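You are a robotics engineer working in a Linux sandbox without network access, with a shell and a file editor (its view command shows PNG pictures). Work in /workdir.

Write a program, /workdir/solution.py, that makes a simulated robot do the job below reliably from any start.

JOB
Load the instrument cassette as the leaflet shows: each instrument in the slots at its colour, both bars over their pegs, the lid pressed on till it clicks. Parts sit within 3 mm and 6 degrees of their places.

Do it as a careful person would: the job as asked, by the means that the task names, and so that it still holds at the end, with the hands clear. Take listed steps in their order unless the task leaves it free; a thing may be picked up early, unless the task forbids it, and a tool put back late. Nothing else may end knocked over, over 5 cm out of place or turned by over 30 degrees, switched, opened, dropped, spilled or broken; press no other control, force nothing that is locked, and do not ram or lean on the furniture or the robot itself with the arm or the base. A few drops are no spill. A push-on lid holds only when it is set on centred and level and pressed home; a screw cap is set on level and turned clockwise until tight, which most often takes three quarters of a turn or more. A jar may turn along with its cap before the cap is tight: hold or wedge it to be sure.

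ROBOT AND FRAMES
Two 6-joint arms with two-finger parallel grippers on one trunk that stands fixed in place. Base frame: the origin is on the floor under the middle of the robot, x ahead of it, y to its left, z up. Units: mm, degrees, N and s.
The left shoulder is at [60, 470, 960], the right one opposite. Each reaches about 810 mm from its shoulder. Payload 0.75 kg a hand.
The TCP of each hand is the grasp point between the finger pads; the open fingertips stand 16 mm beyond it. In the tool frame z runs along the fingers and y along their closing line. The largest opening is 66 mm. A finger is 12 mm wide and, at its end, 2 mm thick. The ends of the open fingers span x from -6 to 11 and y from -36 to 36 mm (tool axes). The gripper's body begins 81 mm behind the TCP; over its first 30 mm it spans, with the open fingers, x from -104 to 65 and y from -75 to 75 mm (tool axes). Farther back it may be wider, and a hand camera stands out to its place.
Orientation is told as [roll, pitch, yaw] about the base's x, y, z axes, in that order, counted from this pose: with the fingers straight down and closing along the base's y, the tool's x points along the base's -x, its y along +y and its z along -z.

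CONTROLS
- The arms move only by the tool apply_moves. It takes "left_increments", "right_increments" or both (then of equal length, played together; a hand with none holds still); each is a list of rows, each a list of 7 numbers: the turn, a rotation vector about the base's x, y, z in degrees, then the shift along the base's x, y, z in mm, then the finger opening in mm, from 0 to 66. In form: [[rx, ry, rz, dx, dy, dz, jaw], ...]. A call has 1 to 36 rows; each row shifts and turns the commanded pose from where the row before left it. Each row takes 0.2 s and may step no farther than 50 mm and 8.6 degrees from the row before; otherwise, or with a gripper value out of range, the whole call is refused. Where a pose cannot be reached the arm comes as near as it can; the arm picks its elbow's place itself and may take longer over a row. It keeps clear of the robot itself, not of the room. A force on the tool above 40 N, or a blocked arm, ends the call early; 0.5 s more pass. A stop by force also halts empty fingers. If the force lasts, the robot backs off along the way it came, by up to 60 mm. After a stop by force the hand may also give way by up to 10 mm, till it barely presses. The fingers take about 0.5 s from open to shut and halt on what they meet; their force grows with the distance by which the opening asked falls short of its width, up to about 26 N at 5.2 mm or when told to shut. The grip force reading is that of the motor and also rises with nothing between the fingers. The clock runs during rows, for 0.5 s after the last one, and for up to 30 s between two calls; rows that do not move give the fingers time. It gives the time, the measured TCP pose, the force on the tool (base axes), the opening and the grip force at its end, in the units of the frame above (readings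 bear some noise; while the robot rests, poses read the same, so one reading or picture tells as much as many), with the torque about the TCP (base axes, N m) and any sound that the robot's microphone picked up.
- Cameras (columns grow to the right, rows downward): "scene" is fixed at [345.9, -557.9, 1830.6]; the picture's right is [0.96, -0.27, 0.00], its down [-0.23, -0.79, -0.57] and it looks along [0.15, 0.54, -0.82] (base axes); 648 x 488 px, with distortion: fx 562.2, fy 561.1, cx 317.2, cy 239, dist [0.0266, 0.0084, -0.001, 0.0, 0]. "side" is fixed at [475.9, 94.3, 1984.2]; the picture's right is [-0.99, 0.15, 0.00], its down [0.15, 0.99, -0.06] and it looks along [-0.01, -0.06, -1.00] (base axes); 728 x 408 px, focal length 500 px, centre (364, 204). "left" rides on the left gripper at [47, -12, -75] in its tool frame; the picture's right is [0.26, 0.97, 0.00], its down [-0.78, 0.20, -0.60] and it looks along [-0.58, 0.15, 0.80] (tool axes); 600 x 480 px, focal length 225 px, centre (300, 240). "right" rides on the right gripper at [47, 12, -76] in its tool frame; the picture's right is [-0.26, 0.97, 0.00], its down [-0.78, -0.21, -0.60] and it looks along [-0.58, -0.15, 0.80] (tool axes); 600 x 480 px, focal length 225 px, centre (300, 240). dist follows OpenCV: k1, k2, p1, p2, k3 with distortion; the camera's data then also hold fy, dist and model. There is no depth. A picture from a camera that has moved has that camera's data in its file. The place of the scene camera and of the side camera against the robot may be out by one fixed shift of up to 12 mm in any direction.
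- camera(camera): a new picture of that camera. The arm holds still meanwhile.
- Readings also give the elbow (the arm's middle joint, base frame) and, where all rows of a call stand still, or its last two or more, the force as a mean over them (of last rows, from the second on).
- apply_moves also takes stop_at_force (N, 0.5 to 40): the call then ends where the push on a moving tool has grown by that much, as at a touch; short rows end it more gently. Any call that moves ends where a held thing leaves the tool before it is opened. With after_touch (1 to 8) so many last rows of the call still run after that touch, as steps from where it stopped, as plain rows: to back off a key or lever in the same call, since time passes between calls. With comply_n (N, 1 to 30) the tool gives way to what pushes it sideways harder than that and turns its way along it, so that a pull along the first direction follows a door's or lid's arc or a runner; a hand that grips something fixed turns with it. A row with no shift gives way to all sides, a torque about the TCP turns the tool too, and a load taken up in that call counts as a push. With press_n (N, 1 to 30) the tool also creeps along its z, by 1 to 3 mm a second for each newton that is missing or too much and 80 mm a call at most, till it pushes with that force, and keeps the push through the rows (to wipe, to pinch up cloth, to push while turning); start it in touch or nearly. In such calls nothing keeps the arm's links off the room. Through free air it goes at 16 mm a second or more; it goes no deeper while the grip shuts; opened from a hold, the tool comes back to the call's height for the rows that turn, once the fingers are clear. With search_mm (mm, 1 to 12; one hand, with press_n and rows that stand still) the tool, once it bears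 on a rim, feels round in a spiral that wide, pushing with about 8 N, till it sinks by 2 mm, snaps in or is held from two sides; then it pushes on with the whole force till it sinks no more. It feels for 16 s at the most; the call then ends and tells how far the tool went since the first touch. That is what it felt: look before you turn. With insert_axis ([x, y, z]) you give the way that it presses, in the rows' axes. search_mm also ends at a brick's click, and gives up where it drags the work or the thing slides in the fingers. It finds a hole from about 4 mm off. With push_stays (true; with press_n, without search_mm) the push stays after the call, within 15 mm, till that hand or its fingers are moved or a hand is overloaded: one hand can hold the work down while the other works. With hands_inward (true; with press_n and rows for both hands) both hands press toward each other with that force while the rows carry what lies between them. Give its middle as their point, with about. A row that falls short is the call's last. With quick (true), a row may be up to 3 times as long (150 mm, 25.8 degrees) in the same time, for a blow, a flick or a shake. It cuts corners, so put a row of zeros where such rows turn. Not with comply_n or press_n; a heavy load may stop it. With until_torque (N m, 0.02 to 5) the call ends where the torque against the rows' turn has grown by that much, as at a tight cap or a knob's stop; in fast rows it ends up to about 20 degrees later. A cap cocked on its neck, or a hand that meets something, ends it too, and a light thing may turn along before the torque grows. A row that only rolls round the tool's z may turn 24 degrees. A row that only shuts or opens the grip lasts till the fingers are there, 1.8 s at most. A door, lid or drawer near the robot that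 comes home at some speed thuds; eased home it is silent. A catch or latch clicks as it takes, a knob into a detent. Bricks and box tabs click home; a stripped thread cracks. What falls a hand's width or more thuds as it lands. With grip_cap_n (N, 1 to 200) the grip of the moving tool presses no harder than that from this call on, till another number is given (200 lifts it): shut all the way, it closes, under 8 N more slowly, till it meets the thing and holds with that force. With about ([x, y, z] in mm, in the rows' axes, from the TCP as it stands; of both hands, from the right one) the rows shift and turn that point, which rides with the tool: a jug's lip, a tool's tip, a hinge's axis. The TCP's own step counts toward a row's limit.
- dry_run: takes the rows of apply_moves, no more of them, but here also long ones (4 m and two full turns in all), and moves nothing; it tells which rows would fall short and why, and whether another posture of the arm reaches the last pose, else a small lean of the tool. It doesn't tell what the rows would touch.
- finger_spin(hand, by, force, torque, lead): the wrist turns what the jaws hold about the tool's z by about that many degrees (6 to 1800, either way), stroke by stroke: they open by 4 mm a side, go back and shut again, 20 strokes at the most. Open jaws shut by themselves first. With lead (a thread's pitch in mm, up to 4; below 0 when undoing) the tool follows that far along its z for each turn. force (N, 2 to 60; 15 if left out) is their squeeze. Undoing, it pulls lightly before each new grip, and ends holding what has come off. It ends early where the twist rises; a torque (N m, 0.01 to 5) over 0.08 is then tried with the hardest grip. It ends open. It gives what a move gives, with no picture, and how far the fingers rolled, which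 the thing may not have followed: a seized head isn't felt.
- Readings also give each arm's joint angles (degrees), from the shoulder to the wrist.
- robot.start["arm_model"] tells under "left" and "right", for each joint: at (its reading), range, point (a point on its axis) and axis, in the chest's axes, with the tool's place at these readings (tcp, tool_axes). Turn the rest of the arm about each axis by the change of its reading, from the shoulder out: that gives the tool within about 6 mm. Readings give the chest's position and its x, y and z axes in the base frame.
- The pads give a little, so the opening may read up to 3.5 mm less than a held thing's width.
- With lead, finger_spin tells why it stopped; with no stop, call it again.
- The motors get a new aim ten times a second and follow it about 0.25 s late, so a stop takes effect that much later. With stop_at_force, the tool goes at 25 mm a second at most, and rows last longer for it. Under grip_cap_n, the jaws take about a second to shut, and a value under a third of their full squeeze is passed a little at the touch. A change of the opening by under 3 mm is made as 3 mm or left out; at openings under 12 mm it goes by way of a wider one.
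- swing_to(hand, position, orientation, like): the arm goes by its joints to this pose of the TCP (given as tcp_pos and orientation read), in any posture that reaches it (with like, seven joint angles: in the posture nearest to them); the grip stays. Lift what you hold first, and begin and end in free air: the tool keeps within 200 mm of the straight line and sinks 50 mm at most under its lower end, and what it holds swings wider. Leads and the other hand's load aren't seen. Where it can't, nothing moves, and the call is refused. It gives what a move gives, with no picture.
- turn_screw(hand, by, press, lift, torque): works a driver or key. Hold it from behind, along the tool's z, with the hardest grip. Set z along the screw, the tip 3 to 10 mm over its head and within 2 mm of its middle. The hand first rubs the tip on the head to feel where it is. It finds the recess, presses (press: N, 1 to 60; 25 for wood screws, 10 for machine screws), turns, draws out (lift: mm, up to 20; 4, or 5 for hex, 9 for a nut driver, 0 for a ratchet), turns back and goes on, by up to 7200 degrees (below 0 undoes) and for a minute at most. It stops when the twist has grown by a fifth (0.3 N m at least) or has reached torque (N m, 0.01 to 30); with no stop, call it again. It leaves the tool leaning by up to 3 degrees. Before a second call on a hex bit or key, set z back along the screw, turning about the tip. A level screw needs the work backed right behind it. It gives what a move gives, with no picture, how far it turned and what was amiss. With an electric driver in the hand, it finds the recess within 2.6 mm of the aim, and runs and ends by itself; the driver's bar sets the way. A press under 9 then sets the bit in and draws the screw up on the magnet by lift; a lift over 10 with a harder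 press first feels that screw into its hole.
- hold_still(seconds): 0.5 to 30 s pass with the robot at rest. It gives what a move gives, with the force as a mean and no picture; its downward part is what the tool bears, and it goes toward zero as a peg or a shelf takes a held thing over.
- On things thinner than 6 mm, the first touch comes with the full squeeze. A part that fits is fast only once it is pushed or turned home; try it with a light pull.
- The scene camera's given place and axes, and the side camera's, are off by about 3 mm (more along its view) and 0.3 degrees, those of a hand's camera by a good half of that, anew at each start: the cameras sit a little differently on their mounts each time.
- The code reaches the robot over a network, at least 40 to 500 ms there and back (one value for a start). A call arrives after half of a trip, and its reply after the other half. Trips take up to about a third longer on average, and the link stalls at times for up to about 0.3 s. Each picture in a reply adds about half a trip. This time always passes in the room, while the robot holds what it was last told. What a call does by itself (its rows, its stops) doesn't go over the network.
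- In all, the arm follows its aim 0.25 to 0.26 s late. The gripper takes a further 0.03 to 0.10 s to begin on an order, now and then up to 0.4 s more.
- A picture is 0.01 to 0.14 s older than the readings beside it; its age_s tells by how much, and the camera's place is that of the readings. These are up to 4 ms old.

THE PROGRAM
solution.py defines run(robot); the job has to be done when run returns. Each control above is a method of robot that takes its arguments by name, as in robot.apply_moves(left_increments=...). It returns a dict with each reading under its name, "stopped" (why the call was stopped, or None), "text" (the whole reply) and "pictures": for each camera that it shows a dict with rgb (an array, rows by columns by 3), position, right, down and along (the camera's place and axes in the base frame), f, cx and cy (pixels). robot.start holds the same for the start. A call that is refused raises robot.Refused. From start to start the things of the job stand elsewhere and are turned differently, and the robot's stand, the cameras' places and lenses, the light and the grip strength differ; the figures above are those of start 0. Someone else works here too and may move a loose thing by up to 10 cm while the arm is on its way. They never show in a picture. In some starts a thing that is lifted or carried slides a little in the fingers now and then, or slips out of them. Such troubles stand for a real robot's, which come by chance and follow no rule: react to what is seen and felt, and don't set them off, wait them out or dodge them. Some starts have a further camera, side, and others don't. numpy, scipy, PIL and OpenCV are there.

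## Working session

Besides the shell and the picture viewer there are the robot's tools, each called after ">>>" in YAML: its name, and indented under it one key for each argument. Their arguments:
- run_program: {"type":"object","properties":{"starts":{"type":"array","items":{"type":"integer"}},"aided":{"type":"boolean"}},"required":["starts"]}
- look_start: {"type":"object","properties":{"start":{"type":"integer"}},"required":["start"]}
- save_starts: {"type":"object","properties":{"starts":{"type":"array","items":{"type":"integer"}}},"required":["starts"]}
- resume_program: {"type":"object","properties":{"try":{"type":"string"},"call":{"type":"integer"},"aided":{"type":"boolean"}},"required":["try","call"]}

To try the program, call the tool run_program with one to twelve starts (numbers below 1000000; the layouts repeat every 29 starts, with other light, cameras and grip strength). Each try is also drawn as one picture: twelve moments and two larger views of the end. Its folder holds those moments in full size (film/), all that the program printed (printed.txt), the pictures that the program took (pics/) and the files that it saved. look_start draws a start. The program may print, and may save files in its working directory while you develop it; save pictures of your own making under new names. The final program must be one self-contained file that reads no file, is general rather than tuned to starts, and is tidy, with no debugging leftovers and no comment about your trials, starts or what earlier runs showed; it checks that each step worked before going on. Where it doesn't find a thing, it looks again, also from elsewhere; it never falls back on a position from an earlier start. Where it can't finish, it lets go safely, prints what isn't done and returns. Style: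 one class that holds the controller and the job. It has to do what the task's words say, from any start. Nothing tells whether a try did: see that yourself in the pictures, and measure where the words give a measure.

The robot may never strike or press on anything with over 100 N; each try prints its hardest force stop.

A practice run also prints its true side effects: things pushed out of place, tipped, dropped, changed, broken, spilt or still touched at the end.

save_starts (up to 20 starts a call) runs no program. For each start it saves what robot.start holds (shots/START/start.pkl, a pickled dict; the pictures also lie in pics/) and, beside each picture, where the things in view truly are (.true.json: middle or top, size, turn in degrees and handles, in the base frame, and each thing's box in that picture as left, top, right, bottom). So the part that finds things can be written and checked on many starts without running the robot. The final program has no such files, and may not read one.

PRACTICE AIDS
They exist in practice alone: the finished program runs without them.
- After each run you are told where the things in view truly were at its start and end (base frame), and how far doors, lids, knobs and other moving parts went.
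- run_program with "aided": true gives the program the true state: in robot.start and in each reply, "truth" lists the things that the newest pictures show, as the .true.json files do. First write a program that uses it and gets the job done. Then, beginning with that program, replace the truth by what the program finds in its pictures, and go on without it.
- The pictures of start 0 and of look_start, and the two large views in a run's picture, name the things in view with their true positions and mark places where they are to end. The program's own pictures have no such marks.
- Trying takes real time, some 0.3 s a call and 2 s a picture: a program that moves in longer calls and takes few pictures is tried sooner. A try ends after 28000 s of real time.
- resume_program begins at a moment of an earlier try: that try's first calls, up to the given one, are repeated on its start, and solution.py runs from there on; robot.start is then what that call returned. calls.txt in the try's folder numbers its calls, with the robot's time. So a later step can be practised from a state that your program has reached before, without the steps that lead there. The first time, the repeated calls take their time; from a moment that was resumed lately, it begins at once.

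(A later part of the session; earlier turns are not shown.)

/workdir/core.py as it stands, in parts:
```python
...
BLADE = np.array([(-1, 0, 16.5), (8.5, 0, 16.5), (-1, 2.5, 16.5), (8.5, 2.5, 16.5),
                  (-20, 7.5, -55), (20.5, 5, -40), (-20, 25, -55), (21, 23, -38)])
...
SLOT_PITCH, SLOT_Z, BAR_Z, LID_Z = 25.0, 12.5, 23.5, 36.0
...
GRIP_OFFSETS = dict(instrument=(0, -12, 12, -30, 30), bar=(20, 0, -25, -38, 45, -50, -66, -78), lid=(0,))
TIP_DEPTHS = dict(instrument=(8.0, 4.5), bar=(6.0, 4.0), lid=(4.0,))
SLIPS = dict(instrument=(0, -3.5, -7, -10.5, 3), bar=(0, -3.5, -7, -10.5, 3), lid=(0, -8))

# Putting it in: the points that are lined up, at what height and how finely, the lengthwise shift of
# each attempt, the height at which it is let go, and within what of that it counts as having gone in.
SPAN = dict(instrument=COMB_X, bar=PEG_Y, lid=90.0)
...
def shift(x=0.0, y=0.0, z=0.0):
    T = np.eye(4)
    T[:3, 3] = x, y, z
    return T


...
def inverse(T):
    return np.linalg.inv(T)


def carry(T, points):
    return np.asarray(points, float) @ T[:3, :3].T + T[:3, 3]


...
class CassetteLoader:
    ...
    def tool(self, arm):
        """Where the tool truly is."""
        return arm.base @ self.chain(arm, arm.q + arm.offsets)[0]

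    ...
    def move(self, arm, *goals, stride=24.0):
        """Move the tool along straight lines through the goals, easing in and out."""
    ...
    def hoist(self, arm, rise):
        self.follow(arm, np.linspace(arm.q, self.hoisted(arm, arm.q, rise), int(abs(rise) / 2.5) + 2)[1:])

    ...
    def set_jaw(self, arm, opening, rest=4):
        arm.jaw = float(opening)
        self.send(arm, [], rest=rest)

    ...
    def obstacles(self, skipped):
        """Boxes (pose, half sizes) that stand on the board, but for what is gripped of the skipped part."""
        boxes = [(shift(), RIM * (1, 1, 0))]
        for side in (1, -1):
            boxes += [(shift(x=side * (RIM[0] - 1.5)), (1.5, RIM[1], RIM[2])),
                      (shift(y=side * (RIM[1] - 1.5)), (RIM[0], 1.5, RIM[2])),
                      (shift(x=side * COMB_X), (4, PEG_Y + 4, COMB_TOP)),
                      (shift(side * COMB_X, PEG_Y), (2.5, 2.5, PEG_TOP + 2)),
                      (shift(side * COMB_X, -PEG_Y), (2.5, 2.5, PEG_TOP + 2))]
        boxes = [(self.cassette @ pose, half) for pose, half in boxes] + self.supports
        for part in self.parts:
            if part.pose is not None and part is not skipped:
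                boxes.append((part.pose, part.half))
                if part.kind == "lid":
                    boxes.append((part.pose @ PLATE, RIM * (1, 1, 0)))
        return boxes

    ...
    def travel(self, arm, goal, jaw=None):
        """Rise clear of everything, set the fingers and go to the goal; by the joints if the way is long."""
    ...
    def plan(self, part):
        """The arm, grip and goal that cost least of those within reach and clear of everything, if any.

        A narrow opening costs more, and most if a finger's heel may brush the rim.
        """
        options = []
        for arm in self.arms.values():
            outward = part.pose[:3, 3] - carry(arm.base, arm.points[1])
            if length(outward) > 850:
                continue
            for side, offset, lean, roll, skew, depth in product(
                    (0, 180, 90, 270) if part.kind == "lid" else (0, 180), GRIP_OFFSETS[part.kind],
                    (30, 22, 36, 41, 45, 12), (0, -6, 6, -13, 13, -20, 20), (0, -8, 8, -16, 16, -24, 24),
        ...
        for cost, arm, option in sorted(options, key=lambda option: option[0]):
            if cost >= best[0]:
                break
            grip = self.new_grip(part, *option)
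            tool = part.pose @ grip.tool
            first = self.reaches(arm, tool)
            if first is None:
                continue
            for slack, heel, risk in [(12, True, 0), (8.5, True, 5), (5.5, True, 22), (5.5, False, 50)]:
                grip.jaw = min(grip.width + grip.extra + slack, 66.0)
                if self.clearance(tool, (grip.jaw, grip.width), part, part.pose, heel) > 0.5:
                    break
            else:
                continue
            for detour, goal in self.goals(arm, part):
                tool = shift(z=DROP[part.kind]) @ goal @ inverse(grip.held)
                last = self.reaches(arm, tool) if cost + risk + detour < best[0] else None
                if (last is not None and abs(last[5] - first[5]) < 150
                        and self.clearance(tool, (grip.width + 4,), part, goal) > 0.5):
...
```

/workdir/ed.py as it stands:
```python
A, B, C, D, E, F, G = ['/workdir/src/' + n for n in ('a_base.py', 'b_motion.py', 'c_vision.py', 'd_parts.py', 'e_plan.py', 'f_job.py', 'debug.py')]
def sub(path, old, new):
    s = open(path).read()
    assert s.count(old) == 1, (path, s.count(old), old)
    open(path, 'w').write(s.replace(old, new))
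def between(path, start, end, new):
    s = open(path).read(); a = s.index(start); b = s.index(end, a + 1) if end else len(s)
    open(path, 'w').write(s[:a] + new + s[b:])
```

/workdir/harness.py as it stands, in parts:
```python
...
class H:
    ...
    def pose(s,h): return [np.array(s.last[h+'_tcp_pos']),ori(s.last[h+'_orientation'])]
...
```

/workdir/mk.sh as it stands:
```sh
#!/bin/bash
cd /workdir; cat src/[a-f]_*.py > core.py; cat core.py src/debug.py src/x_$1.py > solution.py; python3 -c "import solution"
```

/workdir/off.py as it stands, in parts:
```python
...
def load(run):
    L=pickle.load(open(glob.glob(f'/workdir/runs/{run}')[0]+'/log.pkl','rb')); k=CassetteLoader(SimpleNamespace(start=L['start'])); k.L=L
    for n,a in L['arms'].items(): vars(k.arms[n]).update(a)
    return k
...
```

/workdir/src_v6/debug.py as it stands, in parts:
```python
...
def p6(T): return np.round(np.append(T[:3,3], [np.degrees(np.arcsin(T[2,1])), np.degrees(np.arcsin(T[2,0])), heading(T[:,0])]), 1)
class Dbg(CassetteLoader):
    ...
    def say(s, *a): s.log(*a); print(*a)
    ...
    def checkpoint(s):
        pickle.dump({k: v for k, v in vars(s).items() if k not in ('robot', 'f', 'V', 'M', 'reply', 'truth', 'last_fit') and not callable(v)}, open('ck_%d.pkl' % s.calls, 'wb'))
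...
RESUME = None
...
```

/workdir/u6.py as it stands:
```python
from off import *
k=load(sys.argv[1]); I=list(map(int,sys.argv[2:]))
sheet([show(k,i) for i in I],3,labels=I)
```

View /workdir/v/a.png

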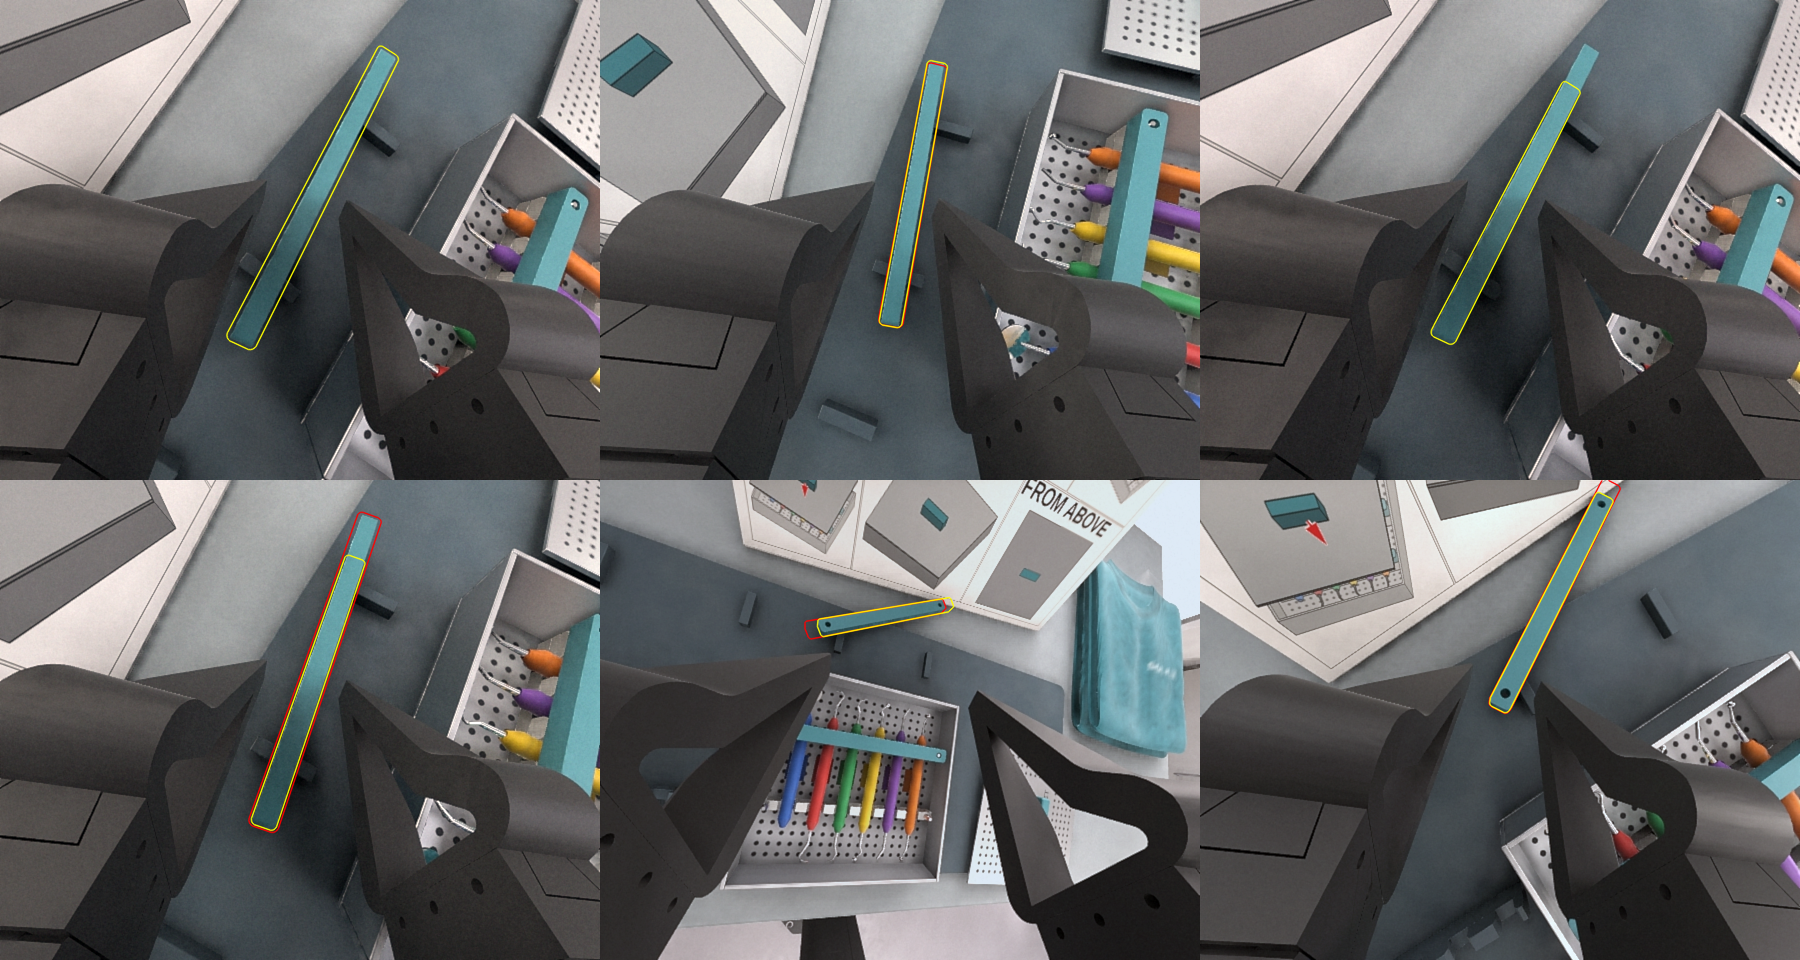

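>>> run_program:
  starts: [406,407,408,409,410,411,412,413]

```text
start 406: the program ran to its end; ended at 982 s after 467 calls; force stops 0; side effects: none; picture: runs/044_start406/film.png
truly, at the start (base frame, mm): blue mirror middle [486.0, 236.0, 925.0], turned -86.0 degrees; red explorer middle [465.0, 327.0, 925.0], turned -86.0 degrees; green scaler middle [475.0, 173.0, 925.0], turned -86.0 degrees; yellow excavator middle [467.0, 297.0, 925.0], turned -86.0 degrees; purple plugger middle [473.0, 204.0, 925.0], turned -86.0 degrees; orange burnisher middle [469.0, 266.0, 925.0], turned -86.0 degrees; retaining bar middle [616.0, 249.0, 921.0], turned -86.0 degrees; retaining bar middle [629.0, 49.0, 921.0], turned -86.0 degrees; cassette lid middle [471.0, -205.0, 920.0], turned -83.0 degrees; instrument cassette middle [484.0, 46.0, 927.0], turned -86.0 degrees; instrument board middle [524.0, 37.0, 914.0], turned -86.0 degrees
truly, at the end (base frame, mm): blue mirror middle [505.0, 90.0, 926.0], turned -85.0 degrees; red explorer middle [492.0, 63.0, 926.0], turned -85.0 degrees; green scaler middle [493.0, 39.0, 926.0], turned -86.0 degrees; yellow excavator middle [496.0, 14.0, 926.0], turned -85.0 degrees; purple plugger middle [498.0, -11.0, 926.0], turned -86.0 degrees; orange burnisher middle [501.0, -36.0, 926.0], turned -85.0 degrees; retaining bar middle [529.0, 29.0, 936.0], turned -85.0 degrees; retaining bar middle [462.0, 24.0, 936.0], turned -86.0 degrees; cassette lid middle [496.0, 26.0, 953.0], turned -85.0 degrees; rumpled scrub top middle [709.0, 532.0, 944.0], its own corners (two of the hem, then the upper outer ends) [[724.0, 439.0, 903.0], [690.0, 541.0, 902.0], [843.0, 460.0, 912.0], [654.0, 459.0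, 901.0]], the middle of its top edge [734.0, 645.0, 905.0], 12% lying open
DROP gre [ 0.6 60.8 57.   0.4] c66
green instrument: 
ok gre 0.9 0.3 c47 p9
DROP red [ -0.5 102.3  53.6   0.2] c110
red instrument: 
  CASSETTE MOVED [  5.4 -10.4   0.    0.    0.    0.3]
  CASSETTE MOVED [ 10.7 -21.8   0.    0.    0.    0.7]
ok red 0.7 -0.5 c98 p11
DROP pur [ 11.4 -43.9  54.3   0.8] c227
purple instrument: 
ok pur 0.5 1.2 c215 p9
ok yel 0.9 -0.0 c260 p7
ok fir 1.0 0.5 c291 p7
ok lid 0.7 -0.4 c381 p10
The cassette is loaded and closed.

start 407: the program ran to its end; ended at 985 s after 445 calls; force stops 0; side effects: none; picture: runs/044_start407/film.png
truly, at the start (base frame, mm): blue mirror middle [445.0, 290.0, 925.0], turned -82.0 degrees; red explorer middle [417.0, 380.0, 925.0], turned -82.0 degrees; green scaler middle [439.0, 227.0, 925.0], turned -82.0 degrees; yellow excavator middle [421.0, 350.0, 925.0], turned -82.0 degrees; purple plugger middle [434.0, 258.0, 925.0], turned -82.0 degrees; orange burnisher middle [426.0, 319.0, 925.0], turned -82.0 degrees; retaining bar middle [573.0, 313.0, 921.0], turned -82.0 degrees; retaining bar middle [601.0, 115.0, 921.0], turned -82.0 degrees; cassette lid middle [508.0, -114.0, 922.0], turned -82.0 degrees; instrument cassette middle [457.0, 101.0, 927.0], turned -82.0 degrees; instrument board middle [498.0, 95.0, 914.0], turned -82.0 degrees
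truly, at the end (base frame, mm): blue mirror middle [455.0, 153.0, 926.0], turned -79.0 degrees; red explorer middle [446.0, 125.0, 926.0], turned -79.0 degrees; green scaler middle [451.0, 101.0, 926.0], turned -79.0 degrees; yellow excavator middle [456.0, 76.0, 926.0], turned -78.0 degrees; purple plugger middle [460.0, 51.0, 926.0], turned -79.0 degrees; orange burnisher middle [465.0, 27.0, 926.0], turned -79.0 degrees; retaining bar middle [486.0, 95.0, 936.0], turned -79.0 degrees; retaining bar middle [420.0, 81.0, 936.0], turned -79.0 degrees; cassette lid middle [453.0, 88.0, 953.0], turned -79.0 degrees; rumpled scrub top middle [645.0, 603.0, 944.0], its own corners (two of the hem, then the upper outer ends) [[666.0, 511.0, 903.0], [624.0, 611.0, 902.0], [784.0, 542.0, 912.0], [595.0, 526.0, 901.0]], the middle of its top edge [661.0, 717.0, 905.0], 12% lying open; instrument cassette middle [453.0, 88.0, 927.0], turned -79.0 degrees; instrument board middle [498.0, 95.0, 914.0], turned -82.0 degrees
blue instrument: there is no way to grip it
DROP blu [  1.2 156.8  54.5   0.3] c112
blue instrument: 
ok blu 0.9 1.0 c92 p11
DROP ora [  0.8 103.6  54.5  -0.3] c156
orange instrument: 
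  CASSETTE MOVED [  4.  -17.9   0.    0.    0.    0.7]
ok ora 0.7 1.3 c144 p10
DROP sec [112.5  -8.3  55.8 -89.1] c296
second bar: 
  CASSETTE MOVED [ -3.3 -12.8   0.    0.    0.    3.5]
ok sec 0.7 -1.1 c281 p10
ok lid 1.4 0.2 c362 p12
The cassette is loaded and closed.

start 408: the program ran to its end; ended at 813 s after 399 calls; force stops 0; side effects: none; picture: runs/044_start408/film.png
truly, at the start (base frame, mm): blue mirror middle [445.0, 231.0, 925.0], turned -93.0 degrees; red explorer middle [435.0, 324.0, 925.0], turned -93.0 degrees; green scaler middle [428.0, 170.0, 925.0], turned -93.0 degrees; yellow excavator middle [433.0, 293.0, 925.0], turned -93.0 degrees; purple plugger middle [429.0, 201.0, 925.0], turned -93.0 degrees; orange burnisher middle [432.0, 262.0, 925.0], turned -93.0 degrees; retaining bar middle [576.0, 229.0, 921.0], turned -93.0 degrees; retaining bar middle [566.0, 29.0, 921.0], turned -93.0 degrees; cassette lid middle [432.0, -179.0, 922.0], turned -93.0 degrees; instrument cassette middle [422.0, 43.0, 927.0], turned -93.0 degrees; instrument board middle [461.0, 29.0, 914.0], turned -93.0 degrees
truly, at the end (base frame, mm): blue mirror middle [440.0, 87.0, 926.0], turned -91.0 degrees; red explorer middle [424.0, 63.0, 926.0], turned -91.0 degrees; green scaler middle [424.0, 38.0, 926.0], turned 89.0 degrees; yellow excavator middle [425.0, 13.0, 926.0], turned -91.0 degrees; purple plugger middle [424.0, -13.0, 926.0], turned 88.0 degrees; orange burnisher middle [422.0, -37.0, 926.0], turned -91.0 degrees; retaining bar middle [460.0, 24.0, 936.0], turned -91.0 degrees; retaining bar middle [391.0, 26.0, 936.0], turned -92.0 degrees; cassette lid middle [425.0, 25.0, 953.0], turned -91.0 degrees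; folded scrub top middle [690.0, -460.0, 929.0], turned -91.0 degrees; folded scrub top middle [696.0, -456.0, 909.0], turned -94.0 degrees; rumpled scrub top middle [701.0, 500.0, 944.0], its own corners (two of the hem, then the upper outer ends) [[705.0, 406.0, 903.0], [682.0, 512.0, 902.0], [826.0, 414.0, 912.0], [638.0, 434.0, 901.0]], the middle of its top edge [738.0, 609.0, 905.0], 12% lying open
DROP gre [-1.1 78.3 55.6 -0. ] c45
green instrument: 
ok gre 1.5 0.8 c35 p9
DROP red [-0.2 59.1 55.6 -0.4] c94
red instrument: 
ok red 1.5 -0.6 c81 p9
DROP pur [  0.3 111.6  57.6  -0.4] c194
purple instrument: 
  CASSETTE MOVED [  4.4 -18.3   0.    0.    0.    1.3]
ok pur 0.4 -0.5 c178 p10
ok yel 0.5 -1.3 c238 p7
ok lid 0.2 0.2 c357 p7
The cassette is loaded and closed.

start 409: the program ran to its end; ended at 1003 s after 275 calls; force stops 0; side effects: none; picture: runs/044_start409/film.png
truly, at the start (base frame, mm): blue mirror middle [510.0, 249.0, 925.0], turned -96.0 degrees; red explorer middle [505.0, 343.0, 925.0], turned -96.0 degrees; green scaler middle [489.0, 189.0, 925.0], turned -96.0 degrees; yellow excavator middle [502.0, 312.0, 925.0], turned -96.0 degrees; purple plugger middle [492.0, 220.0, 925.0], turned -96.0 degrees; orange burnisher middle [499.0, 281.0, 925.0], turned -96.0 degrees; retaining bar middle [640.0, 240.0, 921.0], turned -96.0 degrees; retaining bar middle [620.0, 41.0, 921.0], turned -96.0 degrees; cassette lid middle [475.0, -159.0, 922.0], turned -96.0 degrees; instrument cassette middle [477.0, 63.0, 927.0], turned -96.0 degrees; instrument board middle [515.0, 47.0, 914.0], turned -96.0 degrees
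truly, at the end (base frame, mm): blue mirror middle [497.0, 124.0, 926.0], turned -96.0 degrees; red explorer middle [481.0, 100.0, 926.0], turned -96.0 degrees; green scaler middle [479.0, 75.0, 926.0], turned -96.0 degrees; yellow excavator middle [502.0, 312.0, 925.0], turned -96.0 degrees; purple plugger middle [487.0, 87.0, 935.0], turned 85.0 degrees; orange burnisher middle [469.0, 1.0, 926.0], turned -96.0 degrees; retaining bar middle [640.0, 240.0, 921.0], turned -96.0 degrees; retaining bar middle [620.0, 41.0, 921.0], turned -96.0 degrees; cassette lid middle [475.0, -159.0, 922.0], turned -96.0 degrees; folded scrub top middle [718.0, -454.0, 929.0], turned -94.0 degrees; folded scrub top middle [724.0, -450.0, 909.0], turned -97.0 degrees; instrument cassette middle [477.0, 63.0, 927.0], turned -96.0 degrees
DROP pur [ 3.4 14.9 55.9  0.4] c160
purple instrument: 
purple instrument: there is no way to grip it
purple instrument: there is no way to grip it
purple instrument: there is no way to grip it
purple instrument: there is no way to grip it
purple instrument: there is no way to grip it
purple instrument: there is no way to grip it
purple instrument: there is no way to grip it
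purple instrument: there is no way to grip it
purple instrument: there is no way to grip it
purple instrument: there is no way to grip it
purple instrument: there is no way to grip it
purple instrument: there is no way to grip it
purple instrument: there is no way to grip it
FAILED pur 63.1 8.2 c148 p28
giving up on the purple instrument
Not in place: purple instrument, yellow instrument, first bar, second bar, lid

start 410: the program ran to its end; ended at 818 s after 380 calls; force stops 0; side effects: none; picture: runs/044_start410/film.png
truly, at the start (base frame, mm): blue mirror middle [445.0, 305.0, 925.0], turned -78.0 degrees; red explorer middle [412.0, 393.0, 925.0], turned -78.0 degrees; green scaler middle [444.0, 241.0, 925.0], turned -78.0 degrees; yellow excavator middle [418.0, 362.0, 925.0], turned -78.0 degrees; purple plugger middle [437.0, 271.0, 925.0], turned -78.0 degrees; orange burnisher middle [424.0, 332.0, 925.0], turned -78.0 degrees; retaining bar middle [572.0, 336.0, 921.0], turned -78.0 degrees; retaining bar middle [613.0, 140.0, 921.0], turned -78.0 degrees; cassette lid middle [535.0, -95.0, 922.0], turned -78.0 degrees; instrument cassette middle [470.0, 117.0, 927.0], turned -78.0 degrees; instrument board middle [512.0, 114.0, 914.0], turned -78.0 degrees
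truly, at the end (base frame, mm): blue mirror middle [472.0, 182.0, 926.0], turned -78.0 degrees; red explorer middle [461.0, 154.0, 926.0], turned -78.0 degrees; green scaler middle [466.0, 130.0, 926.0], turned -78.0 degrees; yellow excavator middle [472.0, 106.0, 926.0], turned 102.0 degrees; purple plugger middle [477.0, 81.0, 926.0], turned -78.0 degrees; orange burnisher middle [482.0, 56.0, 926.0], turned -78.0 degrees; retaining bar middle [502.0, 125.0, 936.0], turned -78.0 degrees; retaining bar middle [436.0, 111.0, 936.0], turned -79.0 degrees; cassette lid middle [469.0, 118.0, 953.0], turned -78.0 degrees; rumpled scrub top middle [624.0, 630.0, 944.0], its own corners (two of the hem, then the upper outer ends) [[652.0, 540.0, 903.0], [604.0, 636.0, 902.0], [767.0, 578.0, 912.0], [580.0, 550.0, 901.0]], the middle of its top edge [633.0, 745.0, 905.0], 12% lying open; instrument cassette middle [469.0, 118.0, 927.0], turned -78.0 degrees; instrument board middle [511.0, 114.0, 914.0], turned -78.0 degrees
green instrument: there is no way to grip it
ok gre 0.7 -0.2 c35 p7
ok ora 0.6 -0.6 c115 p7
DROP yel [  1.2 212.6  55.8   0.5] c174
yellow instrument: 
ok yel 0.3 -1.0 c163 p9
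DROP fir [ 41.2  12.4  53.8 -89.9] c225
first bar: 
ok fir 0.5 -1.0 c212 p9
DROP lid [ -10.2  -26.9   71.9 -119. ] c319
lid: 
ok lid 0.1 0.1 c304 p8
The cassette is loaded and closed.

start 411: the program ran to its end; ended at 939 s after 287 calls; force stops 0; side effects: none; picture: runs/044_start411/film.png
truly, at the start (base frame, mm): blue mirror middle [432.0, 302.0, 925.0], turned -78.0 degrees; red explorer middle [398.0, 390.0, 925.0], turned -78.0 degrees; green scaler middle [431.0, 239.0, 925.0], turned -78.0 degrees; yellow excavator middle [405.0, 360.0, 925.0], turned -78.0 degrees; purple plugger middle [425.0, 269.0, 925.0], turned -78.0 degrees; orange burnisher middle [411.0, 329.0, 925.0], turned -78.0 degrees; retaining bar middle [559.0, 334.0, 921.0], turned -78.0 degrees; retaining bar middle [602.0, 139.0, 921.0], turned -78.0 degrees; cassette lid middle [526.0, -97.0, 922.0], turned -78.0 degrees; instrument cassette middle [459.0, 115.0, 927.0], turned -78.0 degrees; instrument board middle [500.0, 112.0, 914.0], turned -78.0 degrees; rumpled scrub top middle [609.0, 629.0, 944.0], its own corners (two of the hem, then the upper outer ends) [[637.0, 539.0, 903.0], [588.0, 635.0, 902.0], [752.0, 578.0, 912.0], [566.0, 549.0, 901.0]], the middle of its top edge [617.0, 744.0, 905.0], 12% lying open
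truly, at the end (base frame, mm): blue mirror middle [460.0, 179.0, 926.0], turned -78.0 degrees; red explorer middle [451.0, 151.0, 926.0], turned -78.0 degrees; green scaler middle [455.0, 127.0, 926.0], turned -78.0 degrees; yellow excavator middle [405.0, 360.0, 925.0], turned -78.0 degrees; purple plugger middle [451.0, 145.0, 935.0], turned -78.0 degrees; orange burnisher middle [472.0, 54.0, 926.0], turned -78.0 degrees; retaining bar middle [559.0, 335.0, 921.0], turned -78.0 degrees; retaining bar middle [602.0, 139.0, 921.0], turned -78.0 degrees; cassette lid middle [526.0, -97.0, 922.0], turned -78.0 degrees; rumpled scrub top middle [609.0, 629.0, 944.0], its own corners (two of the hem, then the upper outer ends) [[637.0, 539.0, 903.0], [588.0, 635.0, 902.0], [752.0, 578.0, 912.0], [566.0, 549.0, 901.0]], the middle of its top edge [617.0, 744.0, 905.0], 12% lying open; instrument cassette middle [458.0, 115.0, 927.0], turned -78.0 degrees; instrument board middle [500.0, 112.0, 914.0], turned -78.0 degrees
blue instrument: there is no way to grip it
ok blu 0.5 0.9 c105 p7
purple instrument: there is no way to grip it
DROP pur [ 0.5 28.6 55.6 -0.1] c181
purple instrument: 
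purple instrument: there is no way to grip it
purple instrument: there is no way to grip it
purple instrument: there is no way to grip it
purple instrument: there is no way to grip it
purple instrument: there is no way to grip it
purple instrument: there is no way to grip it
purple instrument: there is no way to grip it
purple instrument: there is no way to grip it
purple instrument: there is no way to grip it
purple instrument: there is no way to grip it
purple instrument: there is no way to grip it
purple instrument: there is no way to grip it
FAILED pur 68.9 8.7 c162 p28
giving up on the purple instrument
Not in place: purple instrument, yellow instrument, first bar, second bar, lid

start 412: the program ran to its end; ended at 1116 s after 481 calls; force stops 0; side effects: none; picture: runs/044_start412/film.png
truly, at the start (base frame, mm): blue mirror middle [430.0, 292.0, 925.0], turned -80.0 degrees; red explorer middle [400.0, 381.0, 925.0], turned -80.0 degrees; green scaler middle [426.0, 228.0, 925.0], turned -80.0 degrees; yellow excavator middle [405.0, 351.0, 925.0], turned -80.0 degrees; purple plugger middle [421.0, 259.0, 925.0], turned -80.0 degrees; orange burnisher middle [410.0, 320.0, 925.0], turned -80.0 degrees; retaining bar middle [557.0, 318.0, 921.0], turned -80.0 degrees; retaining bar middle [591.0, 121.0, 921.0], turned -80.0 degrees; cassette lid middle [504.0, -111.0, 922.0], turned -80.0 degrees; instrument cassette middle [447.0, 103.0, 927.0], turned -80.0 degrees; instrument board middle [489.0, 98.0, 914.0], turned -80.0 degrees
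truly, at the end (base frame, mm): blue mirror middle [440.0, 171.0, 926.0], turned -77.0 degrees; red explorer middle [431.0, 143.0, 926.0], turned 103.0 degrees; green scaler middle [435.0, 119.0, 926.0], turned -77.0 degrees; yellow excavator middle [442.0, 95.0, 926.0], turned -77.0 degrees; purple plugger middle [448.0, 70.0, 926.0], turned -77.0 degrees; orange burnisher middle [453.0, 46.0, 926.0], turned -77.0 degrees; retaining bar middle [471.0, 114.0, 936.0], turned -77.0 degrees; retaining bar middle [405.0, 99.0, 936.0], turned -77.0 degrees; cassette lid middle [438.0, 106.0, 953.0], turned -77.0 degrees; rumpled scrub top middle [621.0, 610.0, 944.0], its own corners (two of the hem, then the upper outer ends) [[645.0, 519.0, 903.0], [601.0, 617.0, 902.0], [762.0, 553.0, 912.0], [574.0, 532.0, 901.0]], the middle of its top edge [635.0, 724.0, 905.0], 12% lying open; instrument cassette middle [438.0, 106.0, 927.0], turned -77.0 degrees; instrument board middle [489.0, 99.0, 914.0], turned -80.0 degrees
green instrument: there is no way to grip it
ok gre 0.8 0.3 c48 p7
DROP red [  3.  225.2  55.9   0. ] c97
red instrument: 
ok red 1.5 -0.8 c84 p9
DROP yel [  0.7 154.8  55.1  -0.7] c236
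yellow instrument: 
ok yel 0.6 -0.7 c224 p9
DROP sec [127.3  -4.5  51.2 -89.9] c337
second bar: 
  CASSETTE MOVED [-8.2  4.1  0.   0.   0.   3.2]
ok sec 0.7 -1.3 c310 p14
ok lid 0.3 -0.1 c405 p10
The cassette is loaded and closed.

start 413: the program ran to its end; ended at 1115 s after 559 calls; force stops 0; side effects: none; picture: runs/044_start413/film.png
truly, at the start (base frame, mm): blue mirror middle [469.0, 217.0, 925.0], turned -86.0 degrees; red explorer middle [447.0, 308.0, 925.0], turned -86.0 degrees; green scaler middle [458.0, 154.0, 925.0], turned -86.0 degrees; yellow excavator middle [449.0, 278.0, 925.0], turned -86.0 degrees; purple plugger middle [456.0, 185.0, 925.0], turned -86.0 degrees; orange burnisher middle [452.0, 247.0, 925.0], turned -86.0 degrees; retaining bar middle [598.0, 231.0, 921.0], turned -86.0 degrees; retaining bar middle [613.0, 31.0, 921.0], turned -86.0 degrees; cassette lid middle [504.0, -191.0, 922.0], turned -86.0 degrees; instrument cassette middle [468.0, 28.0, 927.0], turned -86.0 degrees; instrument board middle [509.0, 19.0, 914.0], turned -86.0 degrees
truly, at the end (base frame, mm): blue mirror middle [470.0, 216.0, 925.0], turned -86.0 degrees; red explorer middle [469.0, 64.0, 936.0], turned -86.0 degrees; green scaler middle [469.0, 39.0, 926.0], turned -86.0 degrees; yellow excavator middle [450.0, 277.0, 925.0], turned -86.0 degrees; purple plugger middle [457.0, 184.0, 925.0], turned -86.0 degrees; orange burnisher middle [467.0, 63.0, 926.0], turned -86.0 degrees; retaining bar middle [599.0, 230.0, 921.0], turned -86.0 degrees; retaining bar middle [614.0, 31.0, 921.0], turned -86.0 degrees; cassette lid middle [505.0, -192.0, 922.0], turned -86.0 degrees; rumpled scrub top middle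 [690.0, 515.0, 944.0], its own corners (two of the hem, then the upper outer ends) [[705.0, 422.0, 903.0], [670.0, 524.0, 902.0], [824.0, 445.0, 912.0], [635.0, 442.0, 901.0]], the middle of its top edge [714.0, 628.0, 905.0], 12% lying open
green instrument: there is no way to grip it
ok gre 1.3 -0.5 c41 p7
DROP red [ -0.6 209.8  54.7   0.1] c93
red instrument: 
FAILED red 2.2 10.7 c76 p102
giving up on the red instrument
Not in place: red instrument, blue instrument, orange instrument, purple instrument, yellow instrument, first bar, second bar, lid
```

```bash
cd /workdir && grep -v "floor v" runs/044_start413/log.txt | sed -n '/DROP red/,+45p' | cut -c1-190
```

```text
 93 DROP red [ -0.6 209.8  54.7   0.1] c93
 94    jaw 30 30.4 0.1
 95    jaw 0 0.0 22.4
 97    jaw 7.0 6.0 0.1
101   CASSETTE MOVED [-0.4  0.8  0.   0.   0.   0. ]
101    spot v24 red instrument [  0.7 212.5  18.8  -0.    0.   -0.1] ((300, 284, 300, -0.17, 1), array([-0.28,  0.74]))
103   CASSETTE MOVED [-1.8 -0.7  0.   0.   0.  -0.1]
103    spot v25 red instrument [  0.7 212.9  19.5  -0.   -0.   -0. ] ((300, 274, 300, 0.18, 1), array([-0.48,  0.19]))
103 PLAN red instrument left z [ 0.5   0.09 -0.86] y [-0.   -0.99 -0.1 ] off 0.0 jaw 23.9 goal [-0.  37.5 12.5  0.   0.   0. ] 4.9
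105    spot v26 red instrument [  0.4 213.5  19.7   0.   -0.   -0. ] ((300, 287, 300, 0.15, 1), array([0.02, 0.36]))
107    spot v27 red instrument [  0.6 213.5  19.2  -0.   -0.   -0.1] ((300, 280, 300, 0.23, 1), array([-0.06,  0.36]))
108    settle True 0 [-0.7 -0.3 -1.4 -0.7 -0.  -1.4] -> [-0.7 -0.3 -1.4 -0.7 -0.  -1.4] F [2.1, -2.3, -0.2]
109    lower -1.5 1 [-1.3  1.8 -1.4 -1.3  1.8 -1.5] F [-2.0, 1.4, 0.4]
110    settle True 1 [-1.3  1.8 -1.4 -1.3  1.8 -1.5] -> [ 0.5  0.7 -0.7  0.5  0.6 -1.1] F [0.5, -0.6, 1.3]
110    lower -0.9 0 [ 0.5  0.7 -0.7  0.5  0.6 -1.1] F [0.5, -0.6, 1.3]
110    settle True 0 [ 0.5  0.7 -0.7  0.5  0.6 -1.1] -> [ 0.5  0.7 -0.7  0.5  0.6 -1.1] F [0.5, -0.6, 1.3]
111    jaw 0 9.5 32.9
115   CASSETTE MOVED [-0.8 -0.1  0.   0.   0.   0. ]
115    hand v28 True change [ 1.55 -0.17  2.48 -0.    0.   -0.24] at [ 1.5 35.9 56.8 -0.   0.  -0.1] w 9.5 ((221, 180, 237, 0.05, 1), array([ 2.32, -0.15, -0.14, -0.15,  1.44]))
118    hand v29 True change [ 0.07 -0.21 -0.18 -0.    0.    0.13] at [-0.9 36.8 26.9 -1.2  0.8  0.2] w 9.5 ((234, 177, 241, -0.21, 1), array([ 0.43, -0.21, -2.25, -0.07,  0.36]))
122    settle True 4 [-1.2 -0.1  2.3 -1.2 -0.3  2.2] -> [-0.3 -0.5  1.4 -0.3 -0.5  0.3] F [-2.2, 2.3, 0.1]
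124    lower 9.7 2 [ 2.  -1.9 11.1  2.1 -2.2  8.2] F [-7.3, 7.2, 14.1]
126    hand v30 True change [-0.72  0.27 -0.3  -0.    0.    0.09] at [ 1.5 37.1 25.6 -1.2  1.3  0.2] w 9.5 ((234, 162, 239, -0.25, 1), array([-0.2 ,  0.27, -2.36, -0.11,  0.65]))
127    settle True 1 [1.1 0.4 1.3 1.1 0.1 0.5] -> [0.2 0.5 1.5 0.2 0.3 1.2] F [3.9, -6.8, -1.3]
129    lower 9.5 2 [ 0.8 -1.4 10.1  0.8 -1.1  9. ] F [-4.5, 1.4, 14.8]
131    hand v31 True change [ 0.14  0.13 -0.14 -0.   -0.    0.1 ] at [ 1.  37.  24.2 -1.   0.3 -0.1] w 9.7 ((233, 169, 239, -0.02, 1), array([-0.1 ,  0.12, -2.91, -0.19, -0.36]))
131    settle True 0 [ 0.7  0.  -0.7  0.7  0.2 -0.3] -> [ 0.7  0.  -0.7  0.7  0.2 -0.3] F [3.0, -3.7, -1.0]
133    lower 9.5 2 [ 1.3 -0.7 10.   1.3 -1.   9.1] F [-3.9, 2.8, 11.5]
134    jaw 16.7 16.7 0.0
138    spot v32 red instrument [ 2.5 36.8 21.9  0.  -0.   0.3] ((300, 247, 300, 0.41, 1), array([-0.01,  0.19]))
140    spot v33 red instrument [ 2.2 36.7 22.1  0.  -0.   0.2] ((300, 231, 300, 0.41, 1), array([0.01, 0.19]))
140 PLAN red instrument left z [ 0.5   0.   -0.87] y [-0. -1. -0.] off 0.0 jaw 23.0 goal [ 0.  37.5 12.5  0.   0.  -0. ] 0.1
142    spot v34 red instrument [ 1.8 36.9 22.1 -0.  -0.   0.2] ((300, 216, 300, 0.34, 1), array([-0.21, -0.35]))
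144    spot v35 red instrument [ 2.  37.  21.5  0.  -0.   0. ] ((299, 184, 300, 0.77, 1), array([0.76, 2.09]))
145    settle True 0 [ 0.2  0.5 -1.9  0.2  0.2 -1.9] -> [ 0.2  0.5 -1.9  0.2  0.2 -1.9] F [2.7, -4.6, 0.1]
146    lower -2.4 1 [-0.7  2.6 -2.4 -0.7  2.  -2.4] F [-2.6, 2.9, -0.4]
147    settle True 1 [-0.7  2.6 -2.4 -0.7  2.  -2.4] -> [ 0.5  0.  -2.3  0.5  0.  -2.6] F [-0.7, 0.2, 0.4]
147    lower -2.4 0 [ 0.5  0.  -2.3  0.5  0.  -2.6] F [-0.7, 0.2, 0.4]
147    settle True 0 [ 0.5  0.  -2.3  0.5  0.  -2.6] -> [ 0.5  0.  -2.3  0.5  0.  -2.6] F [-0.7, 0.2, 0.4]
148    jaw 0 9.7 33.2
152    hand v36 True change [-0.37  0.33  1.33  0.   -0.    0.05] at [-0.2 36.2 58.9 -0.2  0.1 -0. ] w 9.7 ((230, 201, 240, 0.14, 1), array([-0.31,  0.35, -1.42,  0.03,  0.2 ]))
155    hand v37 True change [ 0.14 -0.18  0.54  0.    0.    0.03] at [ 0.7 36.8 29.2 -1.2  0.8  0.2] w 9.7 ((233, 204, 241, 0.07, 1), array([ 0.42, -0.15, -2.1 ,  0.05,  0.51]))
157    settle True 2 [ 0.3 -0.   4.6  0.3 -0.3  4.4] -> [ 0.1  0.3 -2.   0.1  0.2 -1.6] F [-0.5, 0.2, 0.4]
158    lower 9.0 1 [ 0.5 -0.4  9.3  0.5 -0.6  8.7] F [-5.3, 4.9, 7.5]
160    hand v38 True change [-0.45 -0.11  0.12 -0.   -0.    0.22] at [ 0.4 37.1 23.3 -0.6  0.5  0.1] w 9.7 ((237, 179, 242, -0.06, 1), array([-0.79, -0.08, -2.54, -0.05, -0.36]))
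160    settle True 0 [ 0.   0.2 -1.5  0.   0.1 -1.2] -> [ 0.   0.2 -1.5  0.   0.1 -1.2] F [2.0, -1.8, -2.4]
```

```bash
cd /workdir && grep -v "floor v" runs/044_start413/log.txt | sed -n '/MOVE red/,/DROP red/p' | grep -v "settle\|lower" | cut -c1-190;  grep -v "floor v" runs/044_start413/log.txt | grep "spot.*red\|PLAN" | awk '$1>160' | cut -c1-120 | sed -n '1,200p' | awk 'NR%3==0' | head -30; python3 u6.py 044_start413 22 24 25 28 32 33
```

```text
 76 MOVE red instrument [ 94.2 269.6  10.6   0.    0.    7.3]
 76 PLAN red instrument left z [ 0.5   0.   -0.87] y [-0. -1. -0.] off 0.0 jaw 23.0 goal [-0.  37.5 12.5  0.   0.  -0. ] 0.1
 78    spot v20 red instrument False None
 80   CASSETTE MOVED [-1.3  2.1  0.   0.   0.  -0. ]
 80    spot v21 red instrument [  0.4 280.7  12.2  -0.    0.   -0. ] ((276, 255, 300, -0.3, 0), array([0.12, 0.18]))
 80 PLAN red instrument left z [ 0.5   0.   -0.87] y [-0. -1. -0.] off 0.0 jaw 23.0 goal [ 0.  37.5 12.5  0.   0.   0. ] 0.1
 82    spot v22 red instrument [ -0.5 279.3  11.   -0.   -0.   -0.1] ((300, 280, 300, 0.28, 1), array([-0.47,  0.1 ]))
 84    spot v23 red instrument [ -0.5 279.2  11.4  -0.   -0.   -0.1] ((300, 274, 300, 0.27, 1), array([-0.58,  0.21]))
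 90    jaw 0 9.5 32.8
 93 DROP red [ -0.6 209.8  54.7   0.1] c93
175 PLAN red instrument left z [ 0.5   0.   -0.87] y [-0. -1. -0.] off 0.0 jaw 23.0 goal [ 0.  37.5 12.5  0.   0.  -0. ]
213    spot v48 red instrument [ 1.5 36.8 22.3 -0.  -0.   0.3] ((300, 289, 300, 0.2, 1), array([-0.15,  0.63]))
217    spot v50 red instrument [ 1.1 37.  22.2 -0.  -0.   0.3] ((300, 264, 300, 0.17, 1), array([-0.39,  0.96]))
252    spot v57 red instrument [ 3.  36.7 22.6 -0.  -0.   0.1] ((300, 273, 300, 0.14, 1), array([0.01, 1.03]))
256    spot v59 red instrument [ 2.7 36.8 22.3 -0.   0.   0.1] ((300, 214, 300, 0.26, 1), array([-0.07, -0.53]))
288 PLAN red instrument left z [ 0.5   0.   -0.87] y [-0. -1. -0.] off 0.0 jaw 23.0 goal [ 0.  37.5 12.5  0.   0.  -0. ]
324    spot v72 red instrument [ 2.4 36.7 22.1 -0.  -0.  -0. ] ((300, 296, 300, 0.18, 1), array([-0.15,  0.27]))
328    spot v74 red instrument [ 1.7 36.9 22.4 -0.   0.  -0.1] ((300, 270, 300, 0.22, 1), array([-0.34, -0.19]))
364    spot v81 red instrument [ 1.6 36.6 22.8 -0.  -0.  -0.1] ((300, 275, 300, 0.16, 1), array([0.26, 1.12]))
368    spot v83 red instrument [ 1.4 36.9 22.6 -0.   0.  -0. ] ((300, 248, 300, 0.12, 1), array([-0.59, -0.62]))
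399 PLAN red instrument left z [ 0.5   0.   -0.87] y [-0. -1. -0.] off 0.0 jaw 23.0 goal [-0.  37.5 12.5  0.   0.  -0. ]
433    spot v96 red instrument [ 2.3 36.9 22.4 -0.  -0.   0.2] ((300, 286, 300, 0.17, 1), array([-0.19,  0.49]))
437    spot v98 red instrument [ 1.8 36.9 22.3 -0.   0.   0.2] ((300, 265, 300, 0.19, 1), array([-0.41, -0.13]))
473    spot v105 red instrument [ 1.6 36.7 22.6 -0.  -0.   0.1] ((300, 279, 300, 0.16, 1), array([-0.27,  1.04]))
477    spot v107 red instrument [ 1.4 36.9 22.5 -0.   0.   0.2] ((300, 224, 300, 0.15, 1), array([-0.62, -1.08]))
508 PLAN red instrument left z [ 0.5   0.   -0.87] y [-0. -1. -0.] off 0.0 jaw 23.0 goal [-0.  37.5 12.5  0.   0.  -0. ]
549    spot v120 red instrument [ 2.3 36.9 23.2 -0.  -0.   0.4] ((300, 273, 300, 0.11, 1), array([-0.26,  0.32]))
```

View /workdir/v/a.png

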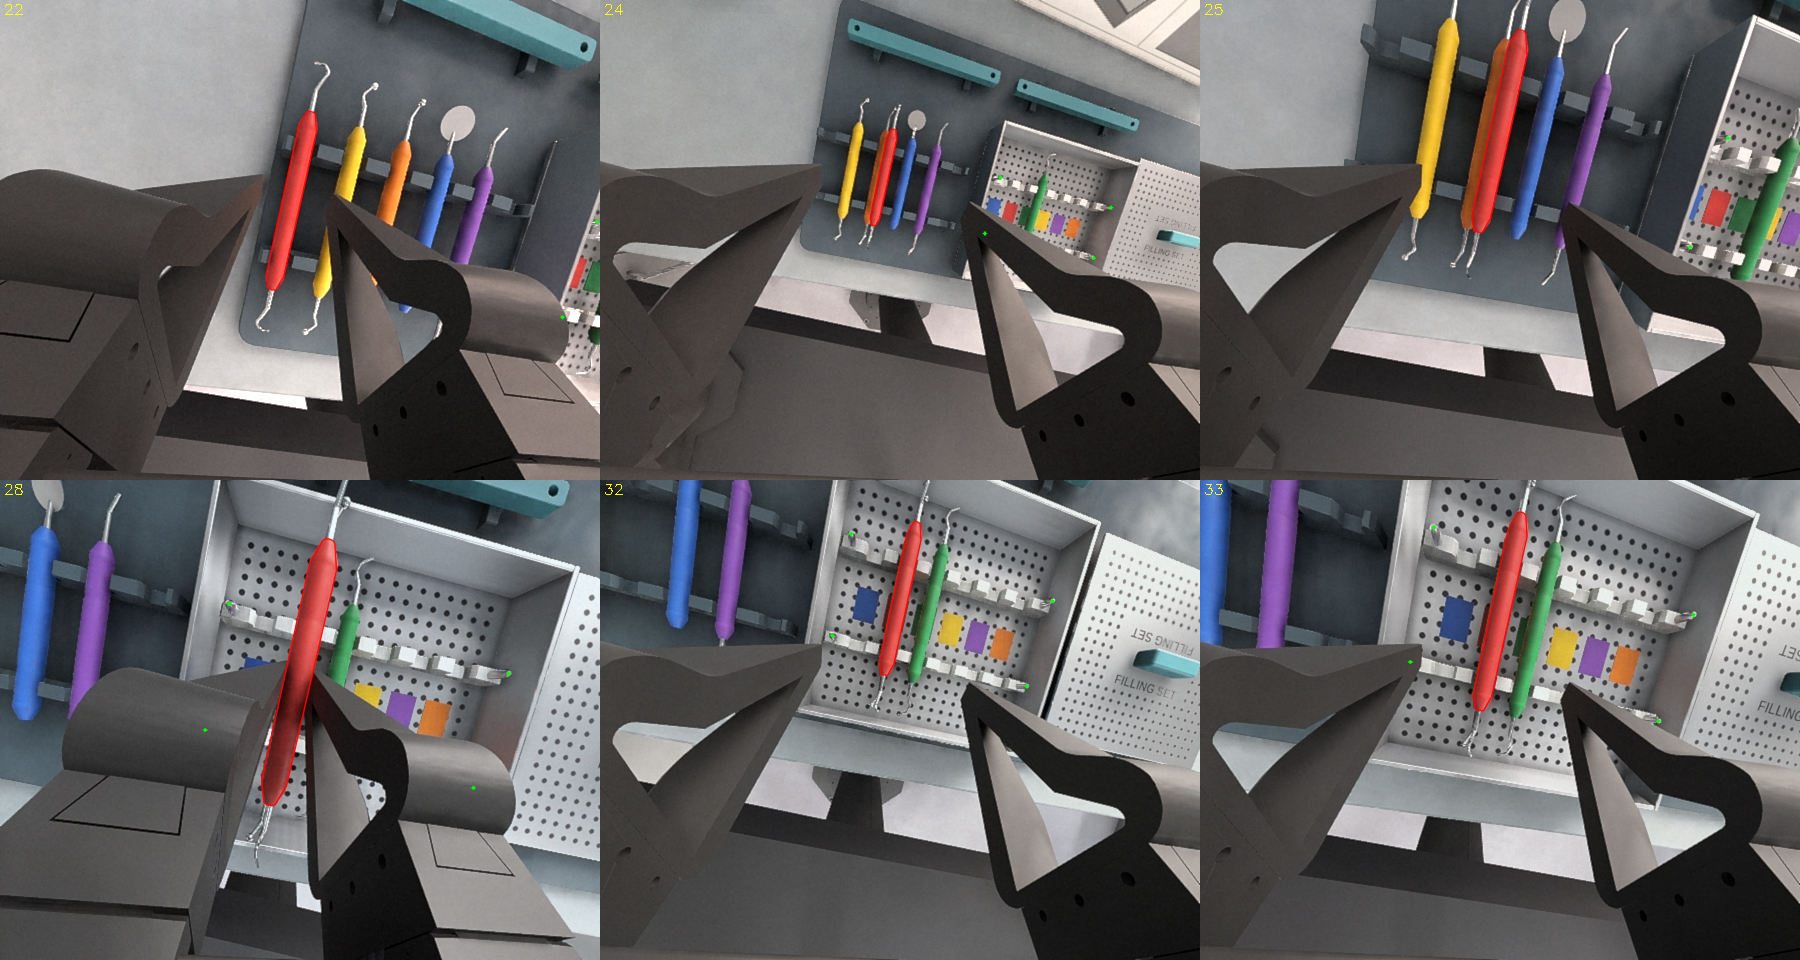

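```bash
cd /workdir && python3 - <<'E'
from ed import *
sub(A,'TIP_DEPTHS = dict(instrument=(8.0, 4.5)','TIP_DEPTHS = dict(instrument=(8.0, 4.5, 2.5)')
sub(E,'''        """Boxes (pose, half sizes) that stand on the board, but for what is gripped of the skipped part."""''','''        """Boxes (pose, half sizes) that stand on the board, but for what is gripped of the skipped part.

        Parts of its own kind count as a little taller, lest two be taken at once.
        """''')
sub(E,'''                boxes.append((part.pose, part.half))
''','''                alike = skipped is not None and part.kind == skipped.kind
                boxes.append((part.pose, part.half + (0, 0, 1.5 * alike)))
''')
sub(E,'''        A narrow opening costs more, and most if a finger's heel may brush the rim.
''','''        A narrow opening costs more, and most if a finger's heel may brush the rim or its tip a neighbour.
''')
sub(E,'''            for slack, heel, risk in [(12, True, 0), (8.5, True, 5), (5.5, True, 22), (5.5, False, 50)]:
''','''            for slack, heel, least, risk in OPENINGS:
''')
sub(E,'part, part.pose, heel) > 0.5:','part, part.pose, heel) > least:')
sub(A,'''
# Putting it in:''','''
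# Ways to come down on a part: spare opening, whether the heels must be clear too, least clearance, cost.
OPENINGS = [(12, True, 0.5, 0), (8.5, True, 0.5, 5), (5.5, True, 0.5, 22), (5.5, False, 0.5, 50),
            (5.5, False, -1.5, 65), (5.5, False, -3.5, 90)]

# Putting it in:''')
E
cat > src/x_stack.py <<'E'
def body(k):
    rng = np.random.default_rng(int(np.asarray(k.robot.start['pictures']['left']['rgb']).sum()) % 100000)
    drops = {p.name for p in k.parts[:6]}
    if RESUME: k.prepare = lambda: None; drops = set()
    insert = k.insert
    def insert2(arm, goal):
        if arm.load.name in drops:
            drops.remove(arm.load.name)
            others = [p for p in k.parts[:6] if p is not arm.load and (abs(p.pose[1, 3]) < 45 or 150 < p.pose[1, 3] < 270)]
            T = rng.choice(others).pose @ shift(rng.uniform(-4, 4), rng.choice((-1, 1)) * rng.uniform(3, 13), 14) @ inverse(arm.held)
            k.travel(arm, T); k.move(arm, T, stride=10)
            k.say('DROP', arm.load.name[:3], p6(k.tool(arm) @ arm.held)[[0, 1, 2, 5]], 'c%d' % k.calls)
            k.set_jaw(arm, 20); k.hoist(arm, 25); k.set_jaw(arm, 0)
            raise RuntimeError('')
        insert(arm, goal)
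    recover, layer = k.recover, k.load_layer
    def recover2():
        k.checkpoint(); recover()
    def layer2(parts):
        layer(parts); raise RuntimeError('enough')
    k.insert, k.recover, k.load_layer = insert2, recover2, layer2
    k.run()
E
./mk.sh stack; cat > u41.py <<'E'
from off import *
import time
for run,i,j in [('044_start409',-3,4),('044_start411',-3,4),('044_start413',26,1)]:
    k=load(run); d=k.L['V'][i]; k.cassette=d['cassette']
    for p in k.parts: p.pose=d['parts'][p.name]
    for p in k.parts[:6]: p.home=shift(0,k.L['slots'][p.colour],SLOT_Z)
    t=time.time(); a,g,goal=k.plan(k.parts[j]); print(run,time.time()-t, g and (g.tool[:3,2],g.tool[:3,1],g.jaw,g.offset,carry(g.tool,BLADE[:2])[:,2].min()),[p.pose[1:3,3] for p in k.parts[:6]])
E
python3 u41.py
```

```text
044_start409 44.27289962768555 None [array([12.51, 12.66]), array([37.46, 12.06]), array([62.64, 13.44]), array([-62.14,  12.02]), array([25.77, 17.46]), array([250.59,  10.69])]
044_start411 64.89855098724365 None [array([12.99, 12.62]), array([37.43, 11.53]), array([62.22, 13.39]), array([-62.04,  11.73]), array([30.98, 18.88]), array([250.41,  10.93])]
044_start413 5.278757333755493 (array([ 0.5 ,  0.  , -0.87]), array([-0., -1., -0.]), np.float64(23.0), 0, np.float64(-2.5)) [array([11.66, 11.99]), array([212.19,  19.48]), array([189.03,  10.33]), array([220.35,   9.28]), array([157.95,  10.71]), array([251.57,  11.31])]Traceback (most recent call last):
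  File "<stdin>", line 11, in <module>
  File "/workdir/ed.py", line 4, in sub
    assert s.count(old) == 1, (path, s.count(old), old)
           ^^^^^^^^^^^^^^^^^
AssertionError: ('/workdir/src/e_plan.py', 0, "        A narrow opening costs more, and most if a finger's heel may brush the rim.\n")
```

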